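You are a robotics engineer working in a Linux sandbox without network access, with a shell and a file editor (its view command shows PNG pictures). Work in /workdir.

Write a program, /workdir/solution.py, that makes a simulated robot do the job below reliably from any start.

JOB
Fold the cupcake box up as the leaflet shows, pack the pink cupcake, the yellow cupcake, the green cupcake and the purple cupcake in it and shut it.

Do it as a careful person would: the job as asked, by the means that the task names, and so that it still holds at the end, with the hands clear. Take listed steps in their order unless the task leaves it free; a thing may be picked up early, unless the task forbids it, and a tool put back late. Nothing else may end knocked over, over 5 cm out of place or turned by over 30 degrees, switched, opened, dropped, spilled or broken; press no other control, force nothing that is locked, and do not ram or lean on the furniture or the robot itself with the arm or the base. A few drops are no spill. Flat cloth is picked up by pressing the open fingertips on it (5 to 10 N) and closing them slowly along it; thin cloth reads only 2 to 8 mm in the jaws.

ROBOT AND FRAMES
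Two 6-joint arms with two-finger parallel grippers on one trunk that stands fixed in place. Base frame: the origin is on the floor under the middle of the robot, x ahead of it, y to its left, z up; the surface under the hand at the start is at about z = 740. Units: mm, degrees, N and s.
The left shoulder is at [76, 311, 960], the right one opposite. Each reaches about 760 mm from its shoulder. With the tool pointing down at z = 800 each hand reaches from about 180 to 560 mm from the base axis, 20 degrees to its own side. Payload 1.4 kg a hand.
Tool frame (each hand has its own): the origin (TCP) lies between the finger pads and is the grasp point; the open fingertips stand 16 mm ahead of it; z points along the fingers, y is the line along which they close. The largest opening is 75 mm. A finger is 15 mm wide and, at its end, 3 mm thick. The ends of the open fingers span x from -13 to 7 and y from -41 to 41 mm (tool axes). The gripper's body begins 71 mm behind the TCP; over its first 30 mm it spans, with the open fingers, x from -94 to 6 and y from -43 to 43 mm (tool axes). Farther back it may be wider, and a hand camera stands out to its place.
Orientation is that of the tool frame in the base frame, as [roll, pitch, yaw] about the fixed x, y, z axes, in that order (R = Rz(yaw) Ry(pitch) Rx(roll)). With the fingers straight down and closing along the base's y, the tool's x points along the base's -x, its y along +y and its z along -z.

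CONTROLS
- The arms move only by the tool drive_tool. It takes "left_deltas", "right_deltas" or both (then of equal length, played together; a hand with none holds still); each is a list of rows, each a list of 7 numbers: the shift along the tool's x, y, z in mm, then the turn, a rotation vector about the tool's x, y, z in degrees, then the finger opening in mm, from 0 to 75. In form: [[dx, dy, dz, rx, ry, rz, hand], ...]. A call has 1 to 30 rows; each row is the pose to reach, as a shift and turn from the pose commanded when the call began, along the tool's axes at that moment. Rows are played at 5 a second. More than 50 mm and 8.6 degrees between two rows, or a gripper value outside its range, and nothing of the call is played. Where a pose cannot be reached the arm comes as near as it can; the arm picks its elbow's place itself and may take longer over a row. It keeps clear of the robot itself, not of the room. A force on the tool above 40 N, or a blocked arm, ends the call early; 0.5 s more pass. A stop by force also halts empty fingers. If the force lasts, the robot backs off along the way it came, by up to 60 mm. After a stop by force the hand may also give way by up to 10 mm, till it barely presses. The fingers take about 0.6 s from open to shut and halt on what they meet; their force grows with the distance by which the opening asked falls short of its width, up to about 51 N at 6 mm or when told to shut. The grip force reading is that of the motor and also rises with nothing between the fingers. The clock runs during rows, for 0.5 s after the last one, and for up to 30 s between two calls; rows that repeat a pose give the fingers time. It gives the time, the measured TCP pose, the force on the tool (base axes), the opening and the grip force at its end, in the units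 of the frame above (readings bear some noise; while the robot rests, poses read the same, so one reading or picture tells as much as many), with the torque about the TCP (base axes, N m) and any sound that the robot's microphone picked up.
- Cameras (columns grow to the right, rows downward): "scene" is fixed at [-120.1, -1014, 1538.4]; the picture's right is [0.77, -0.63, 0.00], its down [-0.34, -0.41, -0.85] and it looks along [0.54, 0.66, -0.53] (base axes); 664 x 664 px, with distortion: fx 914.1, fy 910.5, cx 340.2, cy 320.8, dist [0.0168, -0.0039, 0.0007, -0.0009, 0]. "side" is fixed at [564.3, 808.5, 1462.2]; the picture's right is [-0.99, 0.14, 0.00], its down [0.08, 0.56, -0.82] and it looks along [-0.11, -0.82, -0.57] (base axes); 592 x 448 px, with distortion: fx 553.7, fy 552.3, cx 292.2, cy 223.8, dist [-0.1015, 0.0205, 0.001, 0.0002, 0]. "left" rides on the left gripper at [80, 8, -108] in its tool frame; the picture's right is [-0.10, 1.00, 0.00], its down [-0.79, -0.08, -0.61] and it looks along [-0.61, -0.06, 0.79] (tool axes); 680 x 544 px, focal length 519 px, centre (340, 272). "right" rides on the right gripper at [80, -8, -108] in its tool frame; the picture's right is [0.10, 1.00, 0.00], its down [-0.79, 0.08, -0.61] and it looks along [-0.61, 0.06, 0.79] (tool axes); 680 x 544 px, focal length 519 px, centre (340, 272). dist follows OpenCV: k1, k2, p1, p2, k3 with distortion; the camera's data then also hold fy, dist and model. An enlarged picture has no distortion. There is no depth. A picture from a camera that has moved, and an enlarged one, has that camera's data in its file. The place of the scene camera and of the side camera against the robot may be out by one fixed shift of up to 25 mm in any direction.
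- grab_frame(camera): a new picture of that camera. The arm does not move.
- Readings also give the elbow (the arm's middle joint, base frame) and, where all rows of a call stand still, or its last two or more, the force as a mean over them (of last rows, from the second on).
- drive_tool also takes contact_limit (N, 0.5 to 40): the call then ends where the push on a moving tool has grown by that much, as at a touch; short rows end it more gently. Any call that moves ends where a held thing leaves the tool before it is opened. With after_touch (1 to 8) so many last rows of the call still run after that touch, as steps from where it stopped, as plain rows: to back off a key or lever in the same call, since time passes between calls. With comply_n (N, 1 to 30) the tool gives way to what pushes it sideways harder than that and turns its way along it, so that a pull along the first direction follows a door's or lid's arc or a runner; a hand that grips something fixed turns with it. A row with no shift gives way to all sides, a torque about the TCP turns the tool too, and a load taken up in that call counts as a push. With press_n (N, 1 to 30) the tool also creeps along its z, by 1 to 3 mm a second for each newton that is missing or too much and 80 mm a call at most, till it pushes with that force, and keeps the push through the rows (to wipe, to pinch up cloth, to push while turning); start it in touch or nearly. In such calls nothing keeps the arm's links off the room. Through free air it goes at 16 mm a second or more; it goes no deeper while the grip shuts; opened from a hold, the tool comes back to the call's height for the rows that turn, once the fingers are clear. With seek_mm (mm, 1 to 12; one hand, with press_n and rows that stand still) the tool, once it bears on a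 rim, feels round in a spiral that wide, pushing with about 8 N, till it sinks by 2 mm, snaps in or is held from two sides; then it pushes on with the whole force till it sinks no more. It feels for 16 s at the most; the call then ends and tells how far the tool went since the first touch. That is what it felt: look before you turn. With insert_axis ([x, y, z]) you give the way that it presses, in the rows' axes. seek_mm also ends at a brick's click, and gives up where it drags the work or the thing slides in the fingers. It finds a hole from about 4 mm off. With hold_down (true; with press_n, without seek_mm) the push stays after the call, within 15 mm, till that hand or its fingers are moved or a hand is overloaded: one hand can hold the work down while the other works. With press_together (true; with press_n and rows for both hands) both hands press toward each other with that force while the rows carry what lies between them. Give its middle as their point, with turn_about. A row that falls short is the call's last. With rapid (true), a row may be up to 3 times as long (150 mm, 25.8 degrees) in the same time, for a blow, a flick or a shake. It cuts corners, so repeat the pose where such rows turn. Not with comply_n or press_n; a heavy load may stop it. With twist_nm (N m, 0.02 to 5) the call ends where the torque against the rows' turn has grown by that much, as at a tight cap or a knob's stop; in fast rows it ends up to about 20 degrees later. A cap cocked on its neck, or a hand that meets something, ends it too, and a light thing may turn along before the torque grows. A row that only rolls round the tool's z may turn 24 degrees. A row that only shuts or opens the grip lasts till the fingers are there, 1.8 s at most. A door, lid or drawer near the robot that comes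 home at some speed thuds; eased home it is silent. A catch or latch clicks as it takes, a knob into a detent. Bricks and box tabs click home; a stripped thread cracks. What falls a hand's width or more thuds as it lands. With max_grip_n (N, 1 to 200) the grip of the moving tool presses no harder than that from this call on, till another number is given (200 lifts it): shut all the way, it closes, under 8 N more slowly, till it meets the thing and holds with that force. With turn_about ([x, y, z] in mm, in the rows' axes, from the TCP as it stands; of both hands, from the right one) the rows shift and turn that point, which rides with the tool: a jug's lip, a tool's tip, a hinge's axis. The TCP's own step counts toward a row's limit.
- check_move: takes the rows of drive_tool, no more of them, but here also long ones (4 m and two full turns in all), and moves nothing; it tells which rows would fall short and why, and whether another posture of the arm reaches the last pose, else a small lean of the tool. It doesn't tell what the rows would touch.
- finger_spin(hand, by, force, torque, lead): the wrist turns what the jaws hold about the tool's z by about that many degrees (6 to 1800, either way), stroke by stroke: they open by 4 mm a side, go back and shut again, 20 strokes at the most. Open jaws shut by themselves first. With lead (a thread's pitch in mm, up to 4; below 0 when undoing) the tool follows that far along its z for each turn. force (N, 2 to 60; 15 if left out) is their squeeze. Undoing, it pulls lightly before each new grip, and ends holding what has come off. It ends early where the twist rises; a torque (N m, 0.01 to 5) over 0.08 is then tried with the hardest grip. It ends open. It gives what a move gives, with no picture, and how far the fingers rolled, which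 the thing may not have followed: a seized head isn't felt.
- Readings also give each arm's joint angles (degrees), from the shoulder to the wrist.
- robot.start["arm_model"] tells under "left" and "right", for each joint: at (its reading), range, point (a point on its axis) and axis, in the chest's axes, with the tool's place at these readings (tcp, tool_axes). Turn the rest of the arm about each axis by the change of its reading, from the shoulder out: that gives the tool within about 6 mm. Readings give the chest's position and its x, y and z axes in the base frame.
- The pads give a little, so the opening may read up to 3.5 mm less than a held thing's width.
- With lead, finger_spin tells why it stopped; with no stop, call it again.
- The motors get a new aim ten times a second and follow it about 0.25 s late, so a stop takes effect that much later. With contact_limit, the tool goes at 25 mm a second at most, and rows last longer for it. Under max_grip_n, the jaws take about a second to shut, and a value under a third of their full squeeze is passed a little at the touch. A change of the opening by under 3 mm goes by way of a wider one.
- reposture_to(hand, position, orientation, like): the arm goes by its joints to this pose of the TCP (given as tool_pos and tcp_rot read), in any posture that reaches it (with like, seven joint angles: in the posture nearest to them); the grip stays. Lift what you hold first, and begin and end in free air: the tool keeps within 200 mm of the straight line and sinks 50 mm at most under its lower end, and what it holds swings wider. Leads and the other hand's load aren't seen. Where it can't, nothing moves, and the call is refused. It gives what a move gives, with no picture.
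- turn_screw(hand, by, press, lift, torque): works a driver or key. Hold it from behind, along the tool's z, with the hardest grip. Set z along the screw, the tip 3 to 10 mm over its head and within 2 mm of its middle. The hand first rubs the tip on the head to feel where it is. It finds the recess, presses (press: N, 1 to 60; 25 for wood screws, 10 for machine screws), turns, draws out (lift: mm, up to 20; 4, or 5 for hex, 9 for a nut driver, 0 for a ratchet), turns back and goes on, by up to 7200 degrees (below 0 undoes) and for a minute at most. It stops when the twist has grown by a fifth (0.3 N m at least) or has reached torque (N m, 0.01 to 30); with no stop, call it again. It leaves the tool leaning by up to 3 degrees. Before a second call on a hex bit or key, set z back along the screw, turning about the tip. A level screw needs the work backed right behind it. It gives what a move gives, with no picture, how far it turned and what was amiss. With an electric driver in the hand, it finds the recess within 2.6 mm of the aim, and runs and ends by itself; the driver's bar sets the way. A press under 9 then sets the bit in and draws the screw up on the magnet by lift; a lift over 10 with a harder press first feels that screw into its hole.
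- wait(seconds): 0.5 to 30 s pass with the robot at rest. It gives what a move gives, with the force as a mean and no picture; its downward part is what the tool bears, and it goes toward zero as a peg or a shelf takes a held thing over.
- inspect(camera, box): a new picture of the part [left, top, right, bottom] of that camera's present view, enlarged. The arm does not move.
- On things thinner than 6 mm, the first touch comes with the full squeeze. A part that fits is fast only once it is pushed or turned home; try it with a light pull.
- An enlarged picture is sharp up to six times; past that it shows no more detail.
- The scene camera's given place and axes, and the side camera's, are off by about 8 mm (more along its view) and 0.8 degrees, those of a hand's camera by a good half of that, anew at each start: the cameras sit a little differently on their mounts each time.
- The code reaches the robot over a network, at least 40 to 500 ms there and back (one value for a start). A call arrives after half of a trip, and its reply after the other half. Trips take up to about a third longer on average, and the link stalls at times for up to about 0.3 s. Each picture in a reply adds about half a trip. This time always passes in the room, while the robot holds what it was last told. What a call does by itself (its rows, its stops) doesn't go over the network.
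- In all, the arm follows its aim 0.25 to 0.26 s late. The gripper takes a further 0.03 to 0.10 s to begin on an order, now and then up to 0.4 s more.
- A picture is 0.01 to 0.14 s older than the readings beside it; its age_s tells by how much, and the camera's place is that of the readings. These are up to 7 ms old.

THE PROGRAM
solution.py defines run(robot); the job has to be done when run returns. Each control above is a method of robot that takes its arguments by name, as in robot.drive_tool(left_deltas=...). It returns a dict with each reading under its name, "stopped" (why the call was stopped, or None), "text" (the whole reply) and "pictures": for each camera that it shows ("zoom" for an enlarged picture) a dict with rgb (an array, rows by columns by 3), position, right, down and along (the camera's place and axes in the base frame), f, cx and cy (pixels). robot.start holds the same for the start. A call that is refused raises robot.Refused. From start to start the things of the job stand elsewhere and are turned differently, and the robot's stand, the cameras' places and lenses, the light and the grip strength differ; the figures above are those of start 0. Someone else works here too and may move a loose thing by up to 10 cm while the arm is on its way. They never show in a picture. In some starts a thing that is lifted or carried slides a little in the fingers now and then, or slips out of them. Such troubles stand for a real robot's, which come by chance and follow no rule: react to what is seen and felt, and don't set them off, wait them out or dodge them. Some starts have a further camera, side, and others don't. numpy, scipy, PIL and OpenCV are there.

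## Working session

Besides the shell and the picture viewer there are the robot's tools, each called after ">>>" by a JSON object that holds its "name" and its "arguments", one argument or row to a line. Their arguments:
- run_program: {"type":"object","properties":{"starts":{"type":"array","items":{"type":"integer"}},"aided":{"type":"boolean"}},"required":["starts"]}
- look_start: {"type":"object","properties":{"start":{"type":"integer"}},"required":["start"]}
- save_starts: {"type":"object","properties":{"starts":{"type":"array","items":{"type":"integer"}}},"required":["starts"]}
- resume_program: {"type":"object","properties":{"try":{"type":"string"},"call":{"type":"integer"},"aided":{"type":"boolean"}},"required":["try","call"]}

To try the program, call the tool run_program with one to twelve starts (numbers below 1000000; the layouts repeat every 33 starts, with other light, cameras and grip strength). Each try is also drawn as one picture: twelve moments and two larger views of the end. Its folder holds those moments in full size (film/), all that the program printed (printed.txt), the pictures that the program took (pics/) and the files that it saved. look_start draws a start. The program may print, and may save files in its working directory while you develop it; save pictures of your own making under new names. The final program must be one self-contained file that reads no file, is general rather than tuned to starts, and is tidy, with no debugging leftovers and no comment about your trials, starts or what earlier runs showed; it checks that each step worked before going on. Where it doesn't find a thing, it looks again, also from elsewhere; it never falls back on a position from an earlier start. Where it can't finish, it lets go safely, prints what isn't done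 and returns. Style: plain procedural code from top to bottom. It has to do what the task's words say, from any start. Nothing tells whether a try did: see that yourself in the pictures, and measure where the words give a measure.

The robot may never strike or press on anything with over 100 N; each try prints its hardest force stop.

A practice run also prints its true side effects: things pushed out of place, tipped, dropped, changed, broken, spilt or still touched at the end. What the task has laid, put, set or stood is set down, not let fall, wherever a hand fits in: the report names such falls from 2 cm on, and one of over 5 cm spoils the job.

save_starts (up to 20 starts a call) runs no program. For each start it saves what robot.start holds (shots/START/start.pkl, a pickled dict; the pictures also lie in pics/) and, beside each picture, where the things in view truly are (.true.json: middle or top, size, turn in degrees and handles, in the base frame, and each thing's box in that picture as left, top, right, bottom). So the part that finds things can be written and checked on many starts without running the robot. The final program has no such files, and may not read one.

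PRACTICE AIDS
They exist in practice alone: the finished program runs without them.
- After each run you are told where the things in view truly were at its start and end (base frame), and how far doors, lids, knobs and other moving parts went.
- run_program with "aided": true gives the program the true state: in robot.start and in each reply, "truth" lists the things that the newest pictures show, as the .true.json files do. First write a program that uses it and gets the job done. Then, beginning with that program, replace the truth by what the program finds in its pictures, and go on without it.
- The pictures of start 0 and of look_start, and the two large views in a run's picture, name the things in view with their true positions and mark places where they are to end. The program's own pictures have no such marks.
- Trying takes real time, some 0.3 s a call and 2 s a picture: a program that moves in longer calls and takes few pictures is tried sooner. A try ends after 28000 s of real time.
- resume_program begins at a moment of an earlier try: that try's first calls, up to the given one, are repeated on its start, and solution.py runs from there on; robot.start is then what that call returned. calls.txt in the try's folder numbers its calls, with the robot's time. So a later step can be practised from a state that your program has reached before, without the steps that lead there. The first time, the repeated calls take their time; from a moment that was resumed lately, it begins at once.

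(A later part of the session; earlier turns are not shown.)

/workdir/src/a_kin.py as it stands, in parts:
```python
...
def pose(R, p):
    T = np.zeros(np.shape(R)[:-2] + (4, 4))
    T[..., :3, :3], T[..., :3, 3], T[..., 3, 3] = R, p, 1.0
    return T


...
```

```bash
cd /workdir && ls && wc -l src/*.py && grep -n "def shift" -A6 src/a_kin.py && grep -n "def pose" -A12 src/a_kin.py
```

```text
__pycache__
dev
dry.sh
final.py
geo.py
head.txt
mk.sh
mont.py
pics
runs
shots
sl.sh
solution.py
src
src_094
src_106
ss.sh
start0
summ.py
topv.py
   144 src/a_kin.py
    52 src/b_box.py
   274 src/c_arm.py
   254 src/d_see.py
   114 src/d_tab.py
   194 src/e_plan.py
   520 src/f_act.py
   195 src/f_cake.py
   352 src/f_job.py
   294 src/f_k_look.py
    12 src/g_run.py
  2405 total
40:def shift(d):
41-    return pose(np.eye(3), d)
42-
43-
44-def turn(point, vector):
45-    """The turn by a rotation vector about an axis through the point."""
46-    R = rot(vector)
34:def pose(R, p):
35-    T = np.zeros(np.shape(R)[:-2] + (4, 4))
36-    T[..., :3, :3], T[..., :3, 3], T[..., 3, 3] = R, p, 1.0
37-    return T
38-
39-
40-def shift(d):
41-    return pose(np.eye(3), d)
42-
43-
44-def turn(point, vector):
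45-    """The turn by a rotation vector about an axis through the point."""
46-    R = rot(vector)
```

```bash
cd /workdir && cat src/f_cake.py
```

```text
# ---------------------------------------------------------------- the cupcakes

SLOTS = np.array([[x, y, CARD] for y in (39.0, -25.0) for x in (-32.0, 32.0)])
# Ways to hold a cupcake, the best first: the tool's slant, and how far beyond and above the cupcake's foot the tips are.
GRASPS = ((0, -3, 10), (12, -1, 10), (24, 2, 10), (35, 4, 10), (44, 8, 14), (50, 13, 15), (53, 13, 16), (55, 13, 18),
          (56, 13, 20), (56, 8, 20), (56, 3, 20))
RELEASE = 54.0
WORK = np.array([400.0, -100.0, TABLE_Z])  # about where both arms reach the box


def packed(colour):
    return np.abs(apply(inverse(place_pose(BOX["place"])), CAKES[colour])[:2]).max() < 66.0


def cakes_hand():
    """The hand on whose side the cupcakes that are not yet packed stand."""
    return "left" if np.median([spot[1] for colour, spot in CAKES.items() if not packed(colour)]) > WORK[1] else "right"


def other_cakes(colour):
    return [spot for other, spot in CAKES.items() if other != colour]


def backed_off(T, distance, opening):
    """A grasp's pose some way back: above it or, for a wide open hand that stretches far, along its fingers."""
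    return step(shift(distance * (-T[:3, 2] if opening == OPEN and T[2, 2] > -0.76 else UP)) @ T, opening)


def cake_motions(point, grasp, opening):
    """Ways down to a cupcake that stands at the point, with the jaws level round its widest part."""
    slant, beyond, height = grasp
    poses = [tool(point - camera * beyond + UP * height, -camera * sin(slant) - UP * cos(slant), camera)
             for camera in map(heading, range(0, 360, 10))]
    return [[[backed_off(T, distance, opening) for distance in (60.0, 30.0, 0.0)]] for T in poses]


def best_grasp(hand, point, grasp, opening, others):
    """The margin and the tool pose that suit a cupcake at the point best, between the box and the others."""
    B = place_pose(BOX["place"])
    motions = cake_motions(apply(inverse(B), point), grasp, opening)
    gaps = clearance(motions, [box_state()], cakes=[apply(inverse(B), other) for other in others])
    margins = np.minimum(ease(hand, stacked(motions), B, others)[0], 3.0 * gaps + 3.0)
    return margins.max(), B @ motions[margins.argmax()][0][-1][0]


def best_transfer(start, goal, others):
    """The margin, the hand and the grasp for taking a cupcake from start to goal."""
    ways = [(min(best_grasp(hand, start, grasp, OPEN, others)[0], best_grasp(hand, goal, grasp, RELEASE, others)[0], 12.0), hand, grasp)
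            for hand in SIDE for grasp in GRASPS]
    return max(ways, key=lambda way: way[0] - 0.5 * GRASPS.index(way[2]))


def cake_route(hand, start, end, others):
    """Tool poses that carry a cupcake low over the table, round what stands high and just over the rest."""
    def lifted(detour):
        poses = shift(np.outer(np.minimum(1.0, 3.0 * np.minimum(shares, 1.0 - shares)), detour)) @ direct
        balls = np.array([apply(T, np.vstack([HULL[:-1], UP * 6.0])) for T in poses])[:, :, None]
        near = np.linalg.norm((tops - balls)[..., :2], axis=-1) < radii + 55.0
        return shift(np.outer((np.where(near, tops[:, 2], TABLE_Z) + radii + 14.0 - balls[..., 2]).max((1, 2)), UP)) @ poses

    def merit(detour):
        poses = lifted(detour)
        q, tips = joints_at(hand, poses), tip_of(poses)
        room = 3.0 * min(joint_margin(hand, q).min(), 6.0) + min(hand_gap(hand, q).min(), 30.0)
        return room + 0.5 * min(map_value("table", tips).min(), 30.0) - 0.1 * tips[:, 2].max() - 0.04 * np.linalg.norm(detour)

    a, b = joints_at(hand, start), joints_at(hand, end)
    shares = np.linspace(0.0, 1.0, 4 + int(np.abs((b - a) * [4, 3, 2, 1, 1, 1]).max() / 8.0))
    direct = ARM[hand]["base"] @ chain(hand, a + np.outer(shares, b - a))[0]
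    tops = np.vstack([box_edges()[::2], *(other + UP * 2.0 * CAKE for other in others)])
    radii = np.r_[RADII[:len(HULL) - 1], CAKE][:, None]
    detour = max([NO_FORCE] + [heading(way) * distance for distance in (70.0, 140.0, 220.0) for way in range(0, 360, 45)], key=merit); log("   detour", detour)
    return [raised(hand, T, tip_of(T)[2] - TABLE_Z) for T in lifted(detour)]


def spot_cake(robot, colour):
    """Looks for a cupcake from the resting hands and the fixed cameras, and then with the hands aimed elsewhere."""
    for target in ([*CAKES.get(colour, X * 450.0)[:2], TABLE_Z], [450, 250, TABLE_Z], [450, -250, TABLE_Z], [600, 0, TABLE_Z], [300, 0, TABLE_Z]):
        for hand in SIDE:
            park(robot, hand, np.array(target, float))
        spot = find_cake([grab(robot, camera) for camera in CAMERAS], colour)
        if spot is not None:
            CAKES[colour] = spot
            return
    raise Trouble("the %s cupcake is not to be seen" % colour)


def cake_offset(robot, hand, colour):
    """How far a cupcake is from where it should be, as a hand's camera sees it; None if it does not.

    A camera that looks almost level tells only a small offset across its line of sight."""
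    view = grab(robot, hand)
    spot = find_cake([view], colour)
    if spot is None:
        return None
    miss, sight = spot - CAKES[colour], unit(spot + UP * FROSTING_HEIGHT - view["C"][:3, 3])
    if sight[2] < -0.65:
        return miss
    sideways = unit(np.cross(UP, sight))
    return sideways * (miss @ sideways) if np.linalg.norm(np.cross(miss, sight)) < 14.0 else None


def hover(robot, colour, goal, others):
    """Brings a hand over a cupcake till its camera shows it under the fingers. Returns the hand and its poses to pick and put."""
    for _ in range(4):
        margin, hand, grasp = best_transfer(CAKES[colour], goal, others)
        log("   transfer", colour, CAKES[colour], goal, hand, grasp, "margin %.0f" % margin)
        if margin < -4.0:
            raise Trouble("the %s cupcake is out of reach" % colour)
        pick = best_grasp(hand, CAKES[colour], grasp, OPEN, others)[1]
        make_way(robot, OTHER[hand])
        travel(robot, hand, backed_off(pick, 60.0, OPEN))
        arrive(robot, hand)
        miss = cake_offset(robot, hand, colour); log("      miss", miss)
        if miss is not None and np.linalg.norm(miss) < 12.0:
            return hand, shift(miss) @ pick, best_grasp(hand, goal, grasp, RELEASE, others)[1]
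        spot_cake(robot, colour); log("      spotted", CAKES[colour])
    raise Trouble("the %s cupcake is not where it seems to be" % colour)


def take_to(robot, hand, poses, put):
    """Carries the held cupcake through these poses and sets it down."""
    for part, pace in ((poses[:1], 0.3), (poses, 0.6), ([shift(UP * 15.0) @ put], 0.3)):
        if jaw_gap(hand) <= 20.0:
            raise Trouble("the cupcake is not in the hand")
        drive(robot, hand, [step(T, 0.0) for T in part], pace, rest=2); say("over", hand)
    drive(robot, hand, [step(put, 0.0, -UP * 2.0)], 0.12)
    arrive(robot, hand); say("down", hand)
    drive(robot, hand, [step(put, 0.0), step(put, RELEASE)], rest=3)
    drive(robot, hand, [step(shift(UP * 70.0) @ put, RELEASE)], 0.3, max_grip_n=200)


def put_back(robot, hand, pick, others):
    """Sets a cupcake that is still in the hand down where it was picked up."""
    for _ in range(3):
        try:
            if jaw_gap(hand) > 20.0:
                take_to(robot, hand, cake_route(hand, tool_pose(hand), pick, others), pick)
            return
        except Trouble as trouble:
            print("While putting a cupcake back,", trouble)


def transfer(robot, colour, goal):
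    """Picks a cupcake up and sets it down at the goal."""
    others = other_cakes(colour)
    hand, pick, put = hover(robot, colour, goal, others)
    drive(robot, hand, [backed_off(pick, 50.0, OPEN), step(pick, OPEN)], 0.15)
    arrive(robot, hand); say("at", hand)
    drive(robot, hand, [step(pick, 0.0)], rest=8, max_grip_n=8); say("grip", hand)
    try:
        take_to(robot, hand, cake_route(hand, pick, put, others), put)
    except Trouble:
        put_back(robot, hand, pick, others)
        let_go(robot)
        spot_cake(robot, colour); log("      spotted", CAKES[colour])
        raise
    CAKES[colour] = goal
    miss = cake_offset(robot, hand, colour); log("      set, miss", miss)
    if miss is None or np.linalg.norm(miss) > 15.0:
        spot_cake(robot, colour); log("      spotted", CAKES[colour])


def stretch(hand, points):
    return np.linalg.norm(points[..., :2] - shoulder(hand)[:2], axis=-1)


def suits_packing(places):
    """Whether, at each place, the tray is near the cupcakes' arm and the lid on the far side from them."""
    middle = np.mean([spot for colour, spot in CAKES.items() if not packed(colour)], axis=0)
    towards = np.degrees(np.arctan2(middle[1] - places[:, 1], middle[0] - places[:, 0]))
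    return (np.abs(wrap(towards - places[:, 2] + 90.0)) < 80.0) & (stretch(cakes_hand(), places) < 530.0)


def spot_aside(colour):
    """A free spot for a cupcake, far from where the box is folded and easy for the cupcakes' hand; None if it stands well enough.

    If only the other hand reaches the cupcake, the spot is one where that hand can pass it on."""
    def merit(points):
        return np.linalg.norm((points - WORK)[..., :2], axis=-1).clip(max=460.0) - 1.5 * (stretch(cakes_hand(), points) - 520.0).clip(0.0)

    here, others = CAKES[colour], other_cakes(colour)
    picks = {hand: max(best_grasp(hand, here, grasp, OPEN, others)[0] for grasp in GRASPS) for hand in SIDE}
    least = min(3.0, max(picks.values()) - 1.0)
    spots = np.column_stack([MAP_POINTS[::5, ::5].reshape(-1, 2), np.full(MAP_POINTS[::5, ::5, 0].size, TABLE_Z)])
    free = (map_value("table", spots) > 45.0) & (map_value("things", spots) > 70.0) & (spots[:, 0] > 230.0)
    free &= cdist(spots[:, :2], np.vstack([box_edges()[::4], *others])[:, :2]).min(1) > 78.0
    free &= np.min([stretch(hand, spots) for hand in SIDE if picks[hand] > least], axis=0) < 620.0
    spots = spots[free & (merit(spots) > merit(here) + 60.0)]
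    for spot in spots[np.argsort(0.05 * np.linalg.norm(spots - here, axis=1) - merit(spots))][:120:4]:
        if best_transfer(here, spot, others)[0] > least:
            return spot
    return None
```

```bash
cd /workdir && python - <<'E'
p='src/a_kin.py'
s=open(p).read()
s=s.replace("    return pose(np.eye(3), d)\n","    return pose(np.broadcast_to(np.eye(3), np.shape(d)[:-1] + (3, 3)), d)\n")
open(p,'w').write(s)
E
cat dev/sim.py; export OMP_NUM_THREADS=1 OPENBLAS_NUM_THREADS=1; (echo 107_start23 107_start28 | xargs -n1 -P2 python dev/sim.py > /tmp/sim_out.txt 2>&1 &) ; cat src/e_plan.py src/c_arm.py
```

```text
# whole job with a perfect fake robot: planning feasibility, joint limits, distance to the leaflet
exec(open('/workdir/dev/sv.py').read())
import traceback, io
run=sys.argv[1]; load_survey(run,False); MAP.clear(); MAP.update(pickle.load(open('/tmp/maps.pkl','rb'))[run])
BOX.update(loading=False,held=set(),worked={}); [a.setdefault('adrift',False) for a in ARM.values()]
OUT=open('/tmp/sim_%s.txt'%run,'w'); rng=np.random.default_rng(int(sys.argv[2]) if len(sys.argv)>2 else 0); S={'rows':0,'carry':0,'ev':[],'now':''}
def log(*a):
    print(*a,file=OUT,flush=True)
    if a and a[0] in('==','aside','   transfer'): S['now']=' '.join(map(str,a[1:3]))[:36]
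    if a and a[0]=='   carried': S['carry']+=1
    if a and str(a[0]).startswith('TROUBLE'): S['ev'].append('T:'+str(a[1])[:30]+' @'+S['now'])
def say(*a): pass
L=true_things(run).get('leaflet'); Li=inverse(place_pose([*L['centre'][:2],L['yaw']+90])@shift(-X*96.5) if L else place_pose(MAP['leaflet']))
def lgap(p):
    d,a,h=np.moveaxis(apply(Li,p),-1,0); c=np.max([.45*h-.89*d,h-265,d-193],axis=0); l=np.abs(a)-210
    return np.where((c<0)&(l<0),np.maximum(c,l),np.hypot(c.clip(0),l.clip(0)))
def play(robot,rows,options):
    r=dict(ARM['left']['reading']); r.update({k:v for k,v in ARM['right']['reading'].items() if k.startswith('right')})
    for h in rows[0]:
        q=joint_angles(h,np.array([row[h][0] for row in rows])); lim=np.minimum(q-LOW,HIGH-q).min(); el=q[:,2].min()
        Ts=np.array([row[h][1][0] for row in rows]); op=np.array([row[h][1][1] for row in rows])[:,None]; qq=joints_at(h,Ts)
        g=min((lgap(arm_balls(h,qq))-RADII).min(),*(lgap(tip_of(Ts)+Ts[:,:3,1]*s*op/2).min()-5 for s in(1,-1)))
        who=[f.name for f in traceback.extract_stack()[:-1] if f.name not in('drive','drive_together','<module>')][-2:]
        if g<3: S['ev'].append('leaf%.0f %s %s @%s'%(g,h[0],who,S['now']))
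        if lim<-1 or el<20: S['ev'].append('lim%.0f el%.0f %s %s @%s'%(lim,el,h[0],who,S['now']))
        ARM[h]['aim'],ARM[h]['step']=rows[-1][h]; ARM[h]['watches']=None
        T=chain(h,qq[-1]-ARM[h]['offsets'])[0]; r[h+'_tool_pos']=T[:3,3]; r[h+'_tcp_rot']=Rotation.from_matrix(T[:3,:3]).as_euler('xyz',degrees=True)
    for a in ARM.values(): a['reading']=r
    S['rows']+=len(rows); BOX['clicks']=1
def look(robot):
    for h in SIDE: park(robot,h)
    BOX['worked']={}; BOX['place']=BOX['place']+rng.normal(size=3)*[4,4,1]*(not BOX['loading'] and len(BOX['aside'])==4)
def hold_still(*a): pass
def cake_offset(*a): return np.zeros(3)
def jaw_gap(h): return 42.0
def feel_table(*a): return 0.0
def arrive(*a): pass
t0=time.time(); res='ok'; sys.stdout=io.StringIO()
try:
    for what,f in STAGES[1:int(os.environ.get('LAST',9))]: f(None)
except Trouble as e: res='FAILED %s %s'%(what,e)
except Exception: res=traceback.format_exc()
sys.stdout=sys.__stdout__
print(run,res,'rows',S['rows'],'carries',S['carry'],'cpu %.0f'%(time.time()-t0),*['\n     '+e for e in dict.fromkeys(S['ev'])][:12])


# ---------------------------------------------------------------- choosing where and how to work

# A motion is a list of phases, a phase a list of steps, all in the frame of the box's base.
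# A task is a list of the motions that one hand could do, or two such lists: the worker's and the helper's.

BOX = {"place": None, "angles": {}, "clicks": 0, "aside": set(), "goal": np.zeros(3), "shunned": [], "forked": None, "squeezed": [], "upright": set(),
       "worked": {}, "held": set(), "loading": False}


def stacked(motions):
    rows = [[s for phase in motion for s in phase] for motion in motions]
    return [np.array([[s[i] for s in row] for row in rows]) for i in range(4)] + [sum(map(len, motions[0][:5]))]


def room_around(balls, cakes=None):
    """How far an arm's balls are from the table, the things that stand about and the cupcakes."""
    room = np.minimum(balls[..., 2] - TABLE_Z + UNDERSIDE, things_gap(balls))
    for cake in CAKES.values() if cakes is None else cakes:
        room = np.minimum(room, np.linalg.norm(balls - cake - UP * CAKE, axis=-1) - CAKE)
    return room - RADII


def ease(hand, stack, B, cakes=None):
    """For each motion, how far it stays from all that limits the arm, and the balls of the arm along it."""
    T, force = B @ stack[0], stack[2] @ B[:3, :3].T
    q = joints_at(hand, T)
    margin = np.minimum(q - LOW, HIGH - q).min((-1, -2))
    margin = np.minimum(margin, (q[..., 2].min(-1) - 26.0) / 2)
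    balls = np.zeros((len(q), 2 * q.shape[1], len(RADII), 3))
    near = margin > 0
    if near.any():
        q, bend = q[near], give(hand, (T[near], stack[1][near], force[near], stack[3][near]))
        lead = np.linalg.norm((chain(hand, q + bend)[0] - chain(hand, q)[0])[..., :3, 3], axis=-1).max(-1)
        support = np.where(force[near][..., 2] < -6.5, map_value("table", tip_of(T[near])), 99.0).min(-1)
        q = np.concatenate([q, q + bend - ARM[hand]["offsets"]], 1)
        balls[near] = arm_balls(hand, q)
        room = room_around(balls[near][:, :T.shape[1]], cakes)
        strain = np.abs(bend).max((-1, -2))
        margins = [joint_margin(hand, q).min(-1), room.min((-1, -2)), 4.0 * (15.0 - strain), (116.0 - lead) / 2, support - 12.0]
        margin[near] = np.min(margins, axis=0).clip(max=16.0) - 0.1 * strain
    return margin, balls[:, np.arange(balls.shape[1]) % T.shape[1] < stack[4]]


def best_way(stacks, B, workers):
    """The margin, the worker and the motion of each hand that suit a task best with the box at B."""
    best = (-99.0, None, None)
    for worker in workers:
        margin, balls = ease(worker, stacks[0], B)
        if len(stacks) == 1 or margin.max() <= max(best[0], 0.0):
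            best = max(best, (margin.max() - 50.0 * (len(stacks) - 1), worker, [margin.argmax()]), key=lambda way: way[0])
            continue
        other, other_balls = ease(OTHER[worker], stacks[1], B)
        rows, columns = (np.flatnonzero(margins > max(best[0], 0.0)) for margins in (margin, other))
        if len(columns):
            hopes = np.minimum.outer(margin[rows], other[columns])
            hopes = np.minimum(hopes, arms_gap(balls[rows, ::7], other_balls[columns, 4:5]) / 3.0 - 10.0)
            for k in np.argsort(-hopes, axis=None)[:40]:
                i, j = rows[k // len(columns)], columns[k % len(columns)]
                if hopes.flat[k] > max(best[0], 0.0):
                    gap = arms_gap(balls[i:i + 1], other_balls[j:j + 1]).min() / 3.0 - 10.0
                    best = max(best, (min(hopes.flat[k], gap), worker, [i, j]), key=lambda way: way[0])
    return best


def box_points(angles, names=PANELS):
    return np.vstack([apply(folded(name, angles), PANELS[name]["outline"]) for name in names])


def box_edges():
    """Points along the edges of the box as it stands."""
    return np.vstack([apply(place_pose(BOX["place"]) @ folded(name, BOX["angles"]), points) for name, (points, _) in EDGES.items()])


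def laid(points, places):
    """Where points of the box lie on the table, for each of these places."""
    spots = (points[:, 0] + 1j * points[:, 1]) * np.exp(1j * np.radians(places[..., 2:])) + places[..., :1] + 1j * places[..., 1:2]
    return np.stack([spots.real, spots.imag], -1)


def off_the_robot(*states):
    """A test of places: whether the box, in each of these states, keeps off the robot's shoulder plate."""
    points = np.vstack([apply(move, box_points(angles)) for move, angles in states])
    return lambda places: laid(points[points[:, 2] > 75.0], places)[..., 0].min(-1, initial=999.0) > 192.0


def box_room(places, resting=np.zeros((0, 3))):
    """For each place, how far the box is from other things, and it and the resting points from the table's edge."""
    outline = np.vstack([box_points(BOX["angles"]), [[x, y, 0] for x in (-72, 0, 72) for y in range(-50, 100, 40)],
                         apply(folded("lid", BOX["angles"]), [[x, y, 0] for x in (-72, 0, 72) for y in range(150, 300, 40)])])
    points = laid(outline, places)
    reach = 570.0 - np.hypot(places[..., 0] - 60.0, np.abs(places[..., 1]) - 300.0)
    clear = map_value("things", points)
    for cake in (spot for colour, spot in CAKES.items() if not packed(colour)):
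        clear = np.minimum(clear, np.hypot(points[..., 0] - cake[0], points[..., 1] - cake[1]) - CAKE)
    return np.min([clear.min(-1) - 15.0, (points[..., 0] - 130.0 - 55.0 * (outline[:, 2] > 80.0)).min(-1), reach,
                   map_value("table", laid(np.vstack([resting, [[-30, -20, 0], [30, -20, 0], [0, 110, 0]]]), places)).min(-1) - 10.0], axis=0)


GRID_CORNER, GRID_STEP = np.array([240.0, -480.0, 0.0]), np.array([40.0, 40.0, 15.0])
GRID = np.indices((11, 22, 24)).transpose(1, 2, 3, 0) * GRID_STEP + GRID_CORNER


def hold_room(places):
    """For each place, how well a hand reaches a wall to carry the box by; with two walls or none, one way is always there."""
    if len(walls_to_hold()) != 1:
        return 30.0
    grips = np.array([motion[2][0][0] for motion in wall_motions(walls_to_hold(), (-35, 35), [np.eye(4)] * 2)])
    frames = np.array([place_pose(place) for place in places.reshape(-1, 3)]).reshape(places.shape[:-1] + (4, 4))
    angles = (joints_at(hand, frames @ grip) for hand in SIDE for grip in grips)
    return np.max([np.minimum(q - LOW - [0, 0, 40, 0, 0, 0], HIGH - q).min(-1) for q in angles], axis=0) - 8.0


def way_between(a, b):
    way = b - a
    way[..., 2] = wrap(way[..., 2])
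    return way


def way_length(a, b):
    return np.linalg.norm(way_between(a, b) * [1, 1, 3], axis=-1)


def leg_lengths(room, starts, end):
    """The length of the straight way from each start to the end; endless where the box has no room on it, or less than at first."""
    cells = (starts[:, None] + way_between(starts, end)[:, None] * np.linspace(0.0, 1.0, 13)[:, None] - GRID_CORNER) / GRID_STEP
    cells[..., 2] %= room.shape[2] - 1
    rooms = ndimage.map_coordinates(room, np.moveaxis(cells, -1, 0), order=1, mode="nearest")
    return np.where(rooms.min(1) >= np.minimum(rooms[:, 0] - 2.0, 0.0), way_length(starts, end) + 150.0, np.inf)


def open_ways():
    """The room for the box at each place of the grid, and corners with the shortest way there: its length and the corner before."""
    room = np.minimum(box_room(GRID), hold_room(GRID)).clip(max=30.0)
    corners = np.vstack([BOX["place"], GRID[room > 2.0][::1 + (room > 2.0).sum() // 450]])
    room = np.concatenate([room, room[..., :1]], -1)
    legs = np.column_stack([leg_lengths(room, corners, corner) for corner in corners])
    return (room, corners, *dijkstra(legs, indices=0, return_predecessors=True))


def way_to(goal, room, corners, lengths, before):
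    """The length of the shortest way on which the box can slide to the goal, and the places where it turns off or ends."""
    lengths = lengths + leg_lengths(room, corners, goal)
    way, i = [goal], lengths.argmin()
    while i > 0:
        way, i = [corners[i], *way], before[i]
    return lengths.min(), way


def best_place(tasks, resting, suits=()):
    """The merit of the best place, a near one where each of these tasks is easy, and the way there; None if there is none."""
    here = BOX["place"]
    stacks = [[stacked(motions) for motions in task] for task in tasks]
    places = np.vstack([here, GRID[box_room(GRID, resting) > 0]])
    costs = way_length(here, places) / 120.0 + 2.0
    costs[0] = 0.0 if box_room(here, resting) > -10 else 50.0
    for place in BOX["shunned"]:
        costs += 12.0 * (way_length(places, place) < 70.0)
    if not walls_to_hold():
        costs[1:] += np.maximum(np.linalg.norm(places[1:, :2] - WORK[:2], axis=1) - 80.0, 0.0) / 15.0
        costs += np.maximum(np.abs(way_between(here, places)[:, 2]) - 8.0, 0.0) ** 0.5
    for test in suits:
        costs += 50.0 * ~test(places)
    best, ways = (-30.0, None), open_ways()
    for i in np.argsort(costs):
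        if 12.0 - costs[i] < best[0]:
            break
        length, way = way_to(places[i], *ways) if i else (150.0, [])
        cost, merit = costs[i] + (length - 150.0 - way_length(here, places[i])) / 200.0, 12.0
        for stack in stacks:
            if merit - cost > best[0] and merit > 2.0:
                merit = min(merit, best_way(stack, place_pose(places[i]), SIDE)[0])
        if merit > 2.0 and merit - cost > best[0]:
            best = (merit - cost, way)
    return best


def cost_of(task):
    """How hard a task is with the box where it is, or a short way off."""
    stacks = [stacked(motions) for motions in task]
    shifts = np.array([[0, 0, 0], [0, 0, 30], [0, 0, -30], [0, 0, 60], [0, 0, -60]])
    places = [BOX["place"]] + [np.r_[WORK[:2], BOX["place"][2]] + change for change in shifts]
    return next((i for i, place in enumerate(places) if best_way(stacks, place_pose(place), SIDE)[0] > 4.0), len(places))


def prepare(task, workers=SIDE):
    """The worker and the motions, in the robot's frame, for a task with the box where it is."""
    B = place_pose(BOX["place"])
    margin, worker, chosen = best_way([stacked(motions) for motions in task], B, workers)
    log("   way", worker, [int(i) for i in chosen or []], "margin %.0f" % margin)
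    if margin < 0:
        raise Trouble("the box is out of reach")
    return (worker, *([moved(B, phase) for phase in motions[i]] for motions, i in zip(task, chosen)))


# ---------------------------------------------------------------- moving the arms

STIFFNESS = np.array([80.0, 80.0, 80.0, 10.0, 10.0, 10.0])  # N m per radian
OPEN = 75.0
NO_FORCE = np.zeros(3)
ROLLS = np.array([rot(UP * angle) for angle in range(-120, 121, 20)])
ARM = {}
CAMERAS = {}  # the first picture of each camera


class Trouble(Exception):
    """A step did not go as it should."""


def step(T, opening, force=NO_FORCE, finger=0.0):
    """A tool pose and opening, with the force to exert at the tips' middle or (finger +-1) at one tip."""
    return T, float(opening), np.asarray(force, float), float(finger)


def moved(B, steps):
    return [step(B @ T, opening, B[:3, :3] @ force, finger) for T, opening, force, finger in steps]


def read_pose(reading, hand):
    R = Rotation.from_euler("xyz", reading[hand + "_tcp_rot"], degrees=True).as_matrix()
    return pose(R, reading[hand + "_tool_pos"])


def camera_pose(picture):
    return pose(np.stack([picture["right"], picture["down"], picture["along"]], 1), picture["position"])


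def start_arms(robot):
    CAMERAS.update(robot.start["pictures"])
    for hand in SIDE:
        T = read_pose(robot.start, hand)
        mount = inverse(T) @ camera_pose(CAMERAS[hand])
        ARM[hand] = {"aim": T, "step": step(T, OPEN), "reading": robot.start, "offsets": np.zeros(6),
                     "base": np.eye(4), "given mount": mount, "mount": mount, "fingers": None, "watches": None, "adrift": False}


def joints_at(hand, T):
    return joint_angles(hand, inverse(ARM[hand]["base"]) @ T)


def corrected(hand, T):
    """The true pose for a pose as it is read."""
    return ARM[hand]["base"] @ chain(hand, joint_angles(hand, T) + ARM[hand]["offsets"])[0]


# Balls (tool x, y, z) that cover the camera and the gripper, and the radii of these and of the arm's balls.
HULL = np.array([[88.0, 0.0, -118.0], [-44.0, 0.0, -115.0], [-80.0, 55.0, -80.0], [-80.0, -55.0, -80.0],
                 [-5.0, 35.0, -80.0], [-5.0, -35.0, -80.0], [-12.0, 0.0, -40.0]])
RADII = np.array([28.0, 42.0, 20.0, 20.0, 16.0, 16.0, 22.0, 58.0, 42.0, 48.0, 36.0, 42.0, 58.0, 42.0])
UNDERSIDE = np.eye(len(RADII))[0] * 9.0  # the camera may come this much nearer to the table than its ball


def arm_balls(hand, q):
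    """The middles of the balls that cover an arm, from the hand to the shoulder."""
    T, points, axes = chain(hand, q)
    root, elbow, wrist, swivel = (points[..., i, :] for i in range(1, 5))
    knee = elbow * 0.75 + wrist * 0.25 + np.cross(wrist - elbow, axes[..., 2, :]) * 0.18
    links = [swivel + 38.0 * SIDE[hand] * axes[..., 4, :], swivel, wrist * 1.05 - elbow * 0.05, (wrist + knee) / 2,
             knee, elbow, elbow * 0.6 + root * 0.4]
    hull = HULL @ np.swapaxes(T[..., :3, :3], -1, -2) + T[..., None, :3, 3]
    return np.concatenate([hull, np.stack(links, -2)], -2)


def joint_margin(hand, q):
    """How far joint angles are from their limits (degrees), and the arm from the robot's shoulder plate (in 2 mm)."""
    balls = arm_balls(hand, q)[..., :10, :]
    plate = np.hypot(np.maximum(balls[..., 0] - 165.0, 0.0), np.maximum(balls[..., 2] - 920.0, 0.0)) - RADII[:10]
    return np.minimum(np.minimum(q - LOW, HIGH - q).min(-1), np.minimum(q[..., 2] - 26.0, plate.min(-1)) / 2)


def reach_margin(hand, T):
    q = joints_at(hand, T)
    return np.minimum(joint_margin(hand, q), (arm_balls(hand, q)[..., 2] - RADII - TABLE_Z).min(-1))


def arms_gap(left, right):
    """The least distance between the arms for each pair of motions, given by the balls at each of their steps."""
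    distances = cdist(left.reshape(-1, 3), right.reshape(-1, 3)).reshape(left.shape[:-1] + right.shape[:-1])
    return (distances.min(1).min(3) - RADII[:, None, None] - RADII).min((1, 3))


def hand_gap(hand, q):
    """How far the open hand and the wrist keep off the things that stand about."""
    T = chain(hand, q)[0]
    fingers = np.minimum(*(things_gap(tip_of(T) + T[..., :3, 1] * way) for way in (-40.0, 40.0))) - 5.0
    return np.minimum(fingers, (things_gap(arm_balls(hand, q)) - RADII)[..., :10].min(-1))


def tool_pose(hand):
    return corrected(hand, read_pose(ARM[hand]["reading"], hand))


def jaw_gap(hand):
    return ARM[hand]["reading"][hand + "_opening"]


def give(hand, target):
    """How far each joint gives way under the force of a step (or of arrays of steps)."""
    T, opening, force, finger = target
    T, points, axes = chain(hand, joints_at(hand, T))
    contact = tip_of(T) + T[..., :3, 1] * np.asarray(finger * opening / 2)[..., None]
    return np.degrees((np.cross(axes, contact[..., None, :] - points) * force[..., None, :]).sum(-1) / 1000.0 / STIFFNESS)


def aim_for(hand, target):
    """The pose to command: the joints are springs, so a force is asked for by aiming beyond the contact."""
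    return chain(hand, joints_at(hand, target[0]) + give(hand, target) - ARM[hand]["offsets"])[0]


def blend(a, b, t):
    return step(between(a[0], b[0], t), *(u * (1 - t) + v * t for u, v in zip(a[1:], b[1:])))


def stay_clear(robot, hand, others):
    """Swings a hand that only watches further out, if it is in the way of these poses of the other."""
    if ARM[hand]["watches"] is not None:
        balls = arm_balls(hand, joint_angles(hand, ARM[hand]["aim"]))
        if arms_gap(balls[None, None], arm_balls(OTHER[hand], joint_angles(OTHER[hand], others))[None]).min() < 50.0:
            spot = np.array([140.0, 540.0 * SIDE[hand], 1000.0])
            travel(robot, hand, step(tool(spot, -UP, shoulder(hand) - spot), OPEN))
            ARM[hand]["watches"] = spot


def rows_for(plans, pace):
    """The aim and the step of each hand, row by row; pace 1 is as fast as rows may go."""
    rows = [{hand: (ARM[hand]["aim"], ARM[hand]["step"]) for hand in plans}]
    for targets in zip(*plans.values()):
        last = rows[-1]
        moves = [inverse(last[hand][0]) @ aim_for(hand, target) for hand, target in zip(plans, targets)]
        size = max(max(np.linalg.norm(D[:3, 3]) / 42.0, np.linalg.norm(rot_vector(D[:3, :3])) / 7.2) for D in moves)
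        count = math.ceil(max(size, 0.01) / pace)
        for i in range(count):
            steps = {hand: blend(last[hand][1], target, (i + 1) / count) for hand, target in zip(plans, targets)}
            rows.append({hand: (aim_for(hand, steps[hand]), steps[hand]) for hand in plans})
    return rows


def play(robot, rows, options):
    """Plays rows in one call. Returns why it was cut short, or None."""
    for hand in rows[0]:
        deltas = [(inverse(ARM[hand]["aim"]) @ row[hand][0], row[hand][1][1]) for row in rows]
        options = {**options, hand + "_deltas": [[*D[:3, 3].tolist(), *rot_vector(D[:3, :3]).tolist(), opening] for D, opening in deltas]}
        ARM[hand]["aim"], ARM[hand]["step"] = rows[-1][hand]
        ARM[hand]["watches"] = None
    try:
        reading = robot.drive_tool(**options)
    except robot.Refused as refusal:
        reading = {**robot.wait(seconds=0.5), "stopped": str(refusal)}
    for arm in ARM.values():
        arm["reading"] = reading
    BOX["clicks"] += reading["text"].count("click")
    return reading["stopped"] or ("it fell short" if "would meet" in reading["text"] or "out of reach" in reading["text"] else None)


def drive_together(robot, plans, pace=1.0, rest=0, slips=0, **options):
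    """Takes each hand through its steps, with rest rows at the end.

    Card that is only pushed may slip off a finger, which stops the call: the hands go on after so many such stops."""
    rows = rows_for(plans, pace)
    rows += [rows[-1]] * rest
    for hand in plans:
        stay_clear(robot, OTHER[hand], np.array([row[hand][0] for row in rows]))
    for first in range(1, len(rows), 24):
        why = play(robot, rows[first:first + 24], options)
        if why:
            busy = {hand: arm["step"] for hand, arm in ARM.items() if arm["watches"] is None}
            for hand, arm in ARM.items():
                arm["aim"], arm["step"], arm["adrift"] = read_pose(arm["reading"], hand), step(tool_pose(hand), arm["step"][1]), True
            slip = re.search(r"row (\d+).*left the tool", why)
            if not (slip and slips):
                raise Trouble("an arm was held up: " + why)
            rows = rows[first + int(slip[1]) - 1:]; say("slip", *busy)
            plans = {hand: [row[hand][1] if hand in row else busy[hand] for row in rows] for hand in busy}
            return drive_together(robot, plans, pace, 0, slips - 1, **options)


def drive(robot, hand, steps, pace=1.0, rest=0, **options):
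    drive_together(robot, {hand: steps}, pace, rest, **options)


def arrive(robot, hand):
    """Waits till a hand is at its step or has come to rest; an arm that stretches far is slow to get there."""
    target = ARM[hand]["step"]
    for _ in range(6):
        before = tip_of(tool_pose(hand))
        drive(robot, hand, [target], rest=5); say("   arrive", hand)
        tip = tip_of(tool_pose(hand))
        if np.linalg.norm(tip - tip_of(target[0])) < 3.0 or np.linalg.norm(tip - before) < 0.7:
            return


def raised(hand, T, height):
    """The pose with its tips at least this high, turned as far as the joints' limits demand."""
    for _ in range(3):
        T = shift(UP * max(0.0, TABLE_Z + height - tip_of(T)[2])) @ T
        T = ARM[hand]["base"] @ chain(hand, np.clip(joints_at(hand, T), LOW + [6, 6, 26, 6, 6, 6], HIGH - 6.0))[0]
    return T


def route(hand, start, end, height):
    """Poses from start up to a height, across by the joints, and down to above end."""
    a, b = (joints_at(hand, raised(hand, T, height)) for T in (start, end))
    count = max(1, math.ceil(np.abs(b - a).max() / 20.0))
    up, down = ([raised(hand, T, level) for level in np.arange(tip_of(T)[2] - TABLE_Z + 120.0, height - 40.0, 80.0)] for T in (start, end))
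    return up + [raised(hand, ARM[hand]["base"] @ chain(hand, q)[0], height) for q in np.linspace(a, b, count + 1)] + down[::-1]


def travel(robot, hand, target):
    """Takes a hand to a step, as high as it must go to pass the box and the things that stand about."""
    def room(poses):
        q = joints_at(hand, np.array(poses))
        return min(hand_gap(hand, np.linspace(q[:-1], q[1:], 5)).min(), 30.0) // 6.0

    T, opening = ARM[hand]["step"][:2]
    least = max(120.0, box_points(BOX["angles"])[:, 2].max() + 45.0)
    poses = max((route(hand, T, target[0], height) for height in np.arange(least, 350.0, 55.0)), key=room)
    drive(robot, hand, [step(poses[0], opening)] + [step(P, target[1]) for P in poses[1:]] + [target])


def aimed(hand, eye, target):
    """Tool poses whose camera stands at the eye and sees the target just above the gap between the fingers."""
    along = unit(target - eye)
    right = unit(np.cross(X + UP, along))
    return pose(np.stack([right, np.cross(along, right), along], 1) @ ROLLS @ rot(-X * 14.0), eye) @ inverse(ARM[hand]["mount"])


def parked(hand, target, shunned=()):
    """A high pose on the hand's own side that looks at the target and hides little around it from the fixed cameras.

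    Its camera keeps away from the shunned places."""
    poses = np.vstack([aimed(hand, np.array([x, y * SIDE[hand], z]), target)
                       for x in (210.0, 280.0, 350.0, 420.0, 490.0) for y in (320.0, 400.0, 480.0, 560.0) for z in (1060.0, 1120.0, 1180.0)])
    poses = poses[np.argsort(-reach_margin(hand, poses))[:200]]
    balls, tips = arm_balls(hand, joints_at(hand, poses)), tip_of(poses)
    merit = 40.0 * np.minimum(reach_margin(hand, poses), 6.0) + 0.5 * tips[:, 2] + 3.5 * np.minimum(tips[:, 2], TABLE_Z + 270.0)
    merit += 1.5 * np.minimum(tips[:, 1] * SIDE[hand], 340.0) + 8.0 * np.minimum(hand_gap(hand, joints_at(hand, poses)), 30.0)
    around = target + [[x, y, 0.0] for x in (-140.0, -50.0, 50.0, 140.0) for y in (-140.0, -50.0, 50.0, 140.0)]
    for camera in CAMERAS.keys() - ARM.keys():
        sights = np.array([unit(CAMERAS[camera]["position"] - point) for point in around])
        gaps = np.linalg.norm(np.cross(balls[:, :, None] - around, sights), axis=-1) - RADII[:, None]
        merit += 5.0 * gaps.min(1).clip(-10.0, 40.0).mean(-1)
    for eye in shunned:
        merit += 2.0 * np.linalg.norm((poses @ ARM[hand]["mount"])[:, :3, 3] - eye, axis=1).clip(max=200.0)
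    return raised(hand, poses[merit.argmax()], 0.0)


def anchor(robot, hand):
    """After a stop the commanded pose is known only roughly: commands it anew, with the hand in free air."""
    arm, T = ARM[hand], ARM[hand]["aim"]
    try:
        reading = robot.reposture_to(hand=hand, position=T[:3, 3].tolist(), like=list(arm["reading"][hand + "_joint angles"]),
                                     orientation=Rotation.from_matrix(T[:3, :3]).as_euler("xyz", degrees=True).tolist())
    except robot.Refused as refusal:
        print("The %s arm keeps its pose:" % hand, refusal)
    else:
        arm["reading"], arm["adrift"] = reading, False; say("anchor", hand)


def park(robot, hand, target=None, shunned=()):
    """Takes a hand out of the way, where it looks at the target, or else at the box."""
    if target is None:
        target = apply(place_pose(BOX["place"]), box_points(BOX["angles"]).mean(0))
    if shunned or ARM[hand]["watches"] is None or np.linalg.norm(ARM[hand]["watches"] - target) > 70.0:
        travel(robot, hand, step(parked(hand, target, shunned), OPEN))
        ARM[hand]["watches"] = target
    if ARM[hand]["adrift"]:
        anchor(robot, hand)
```

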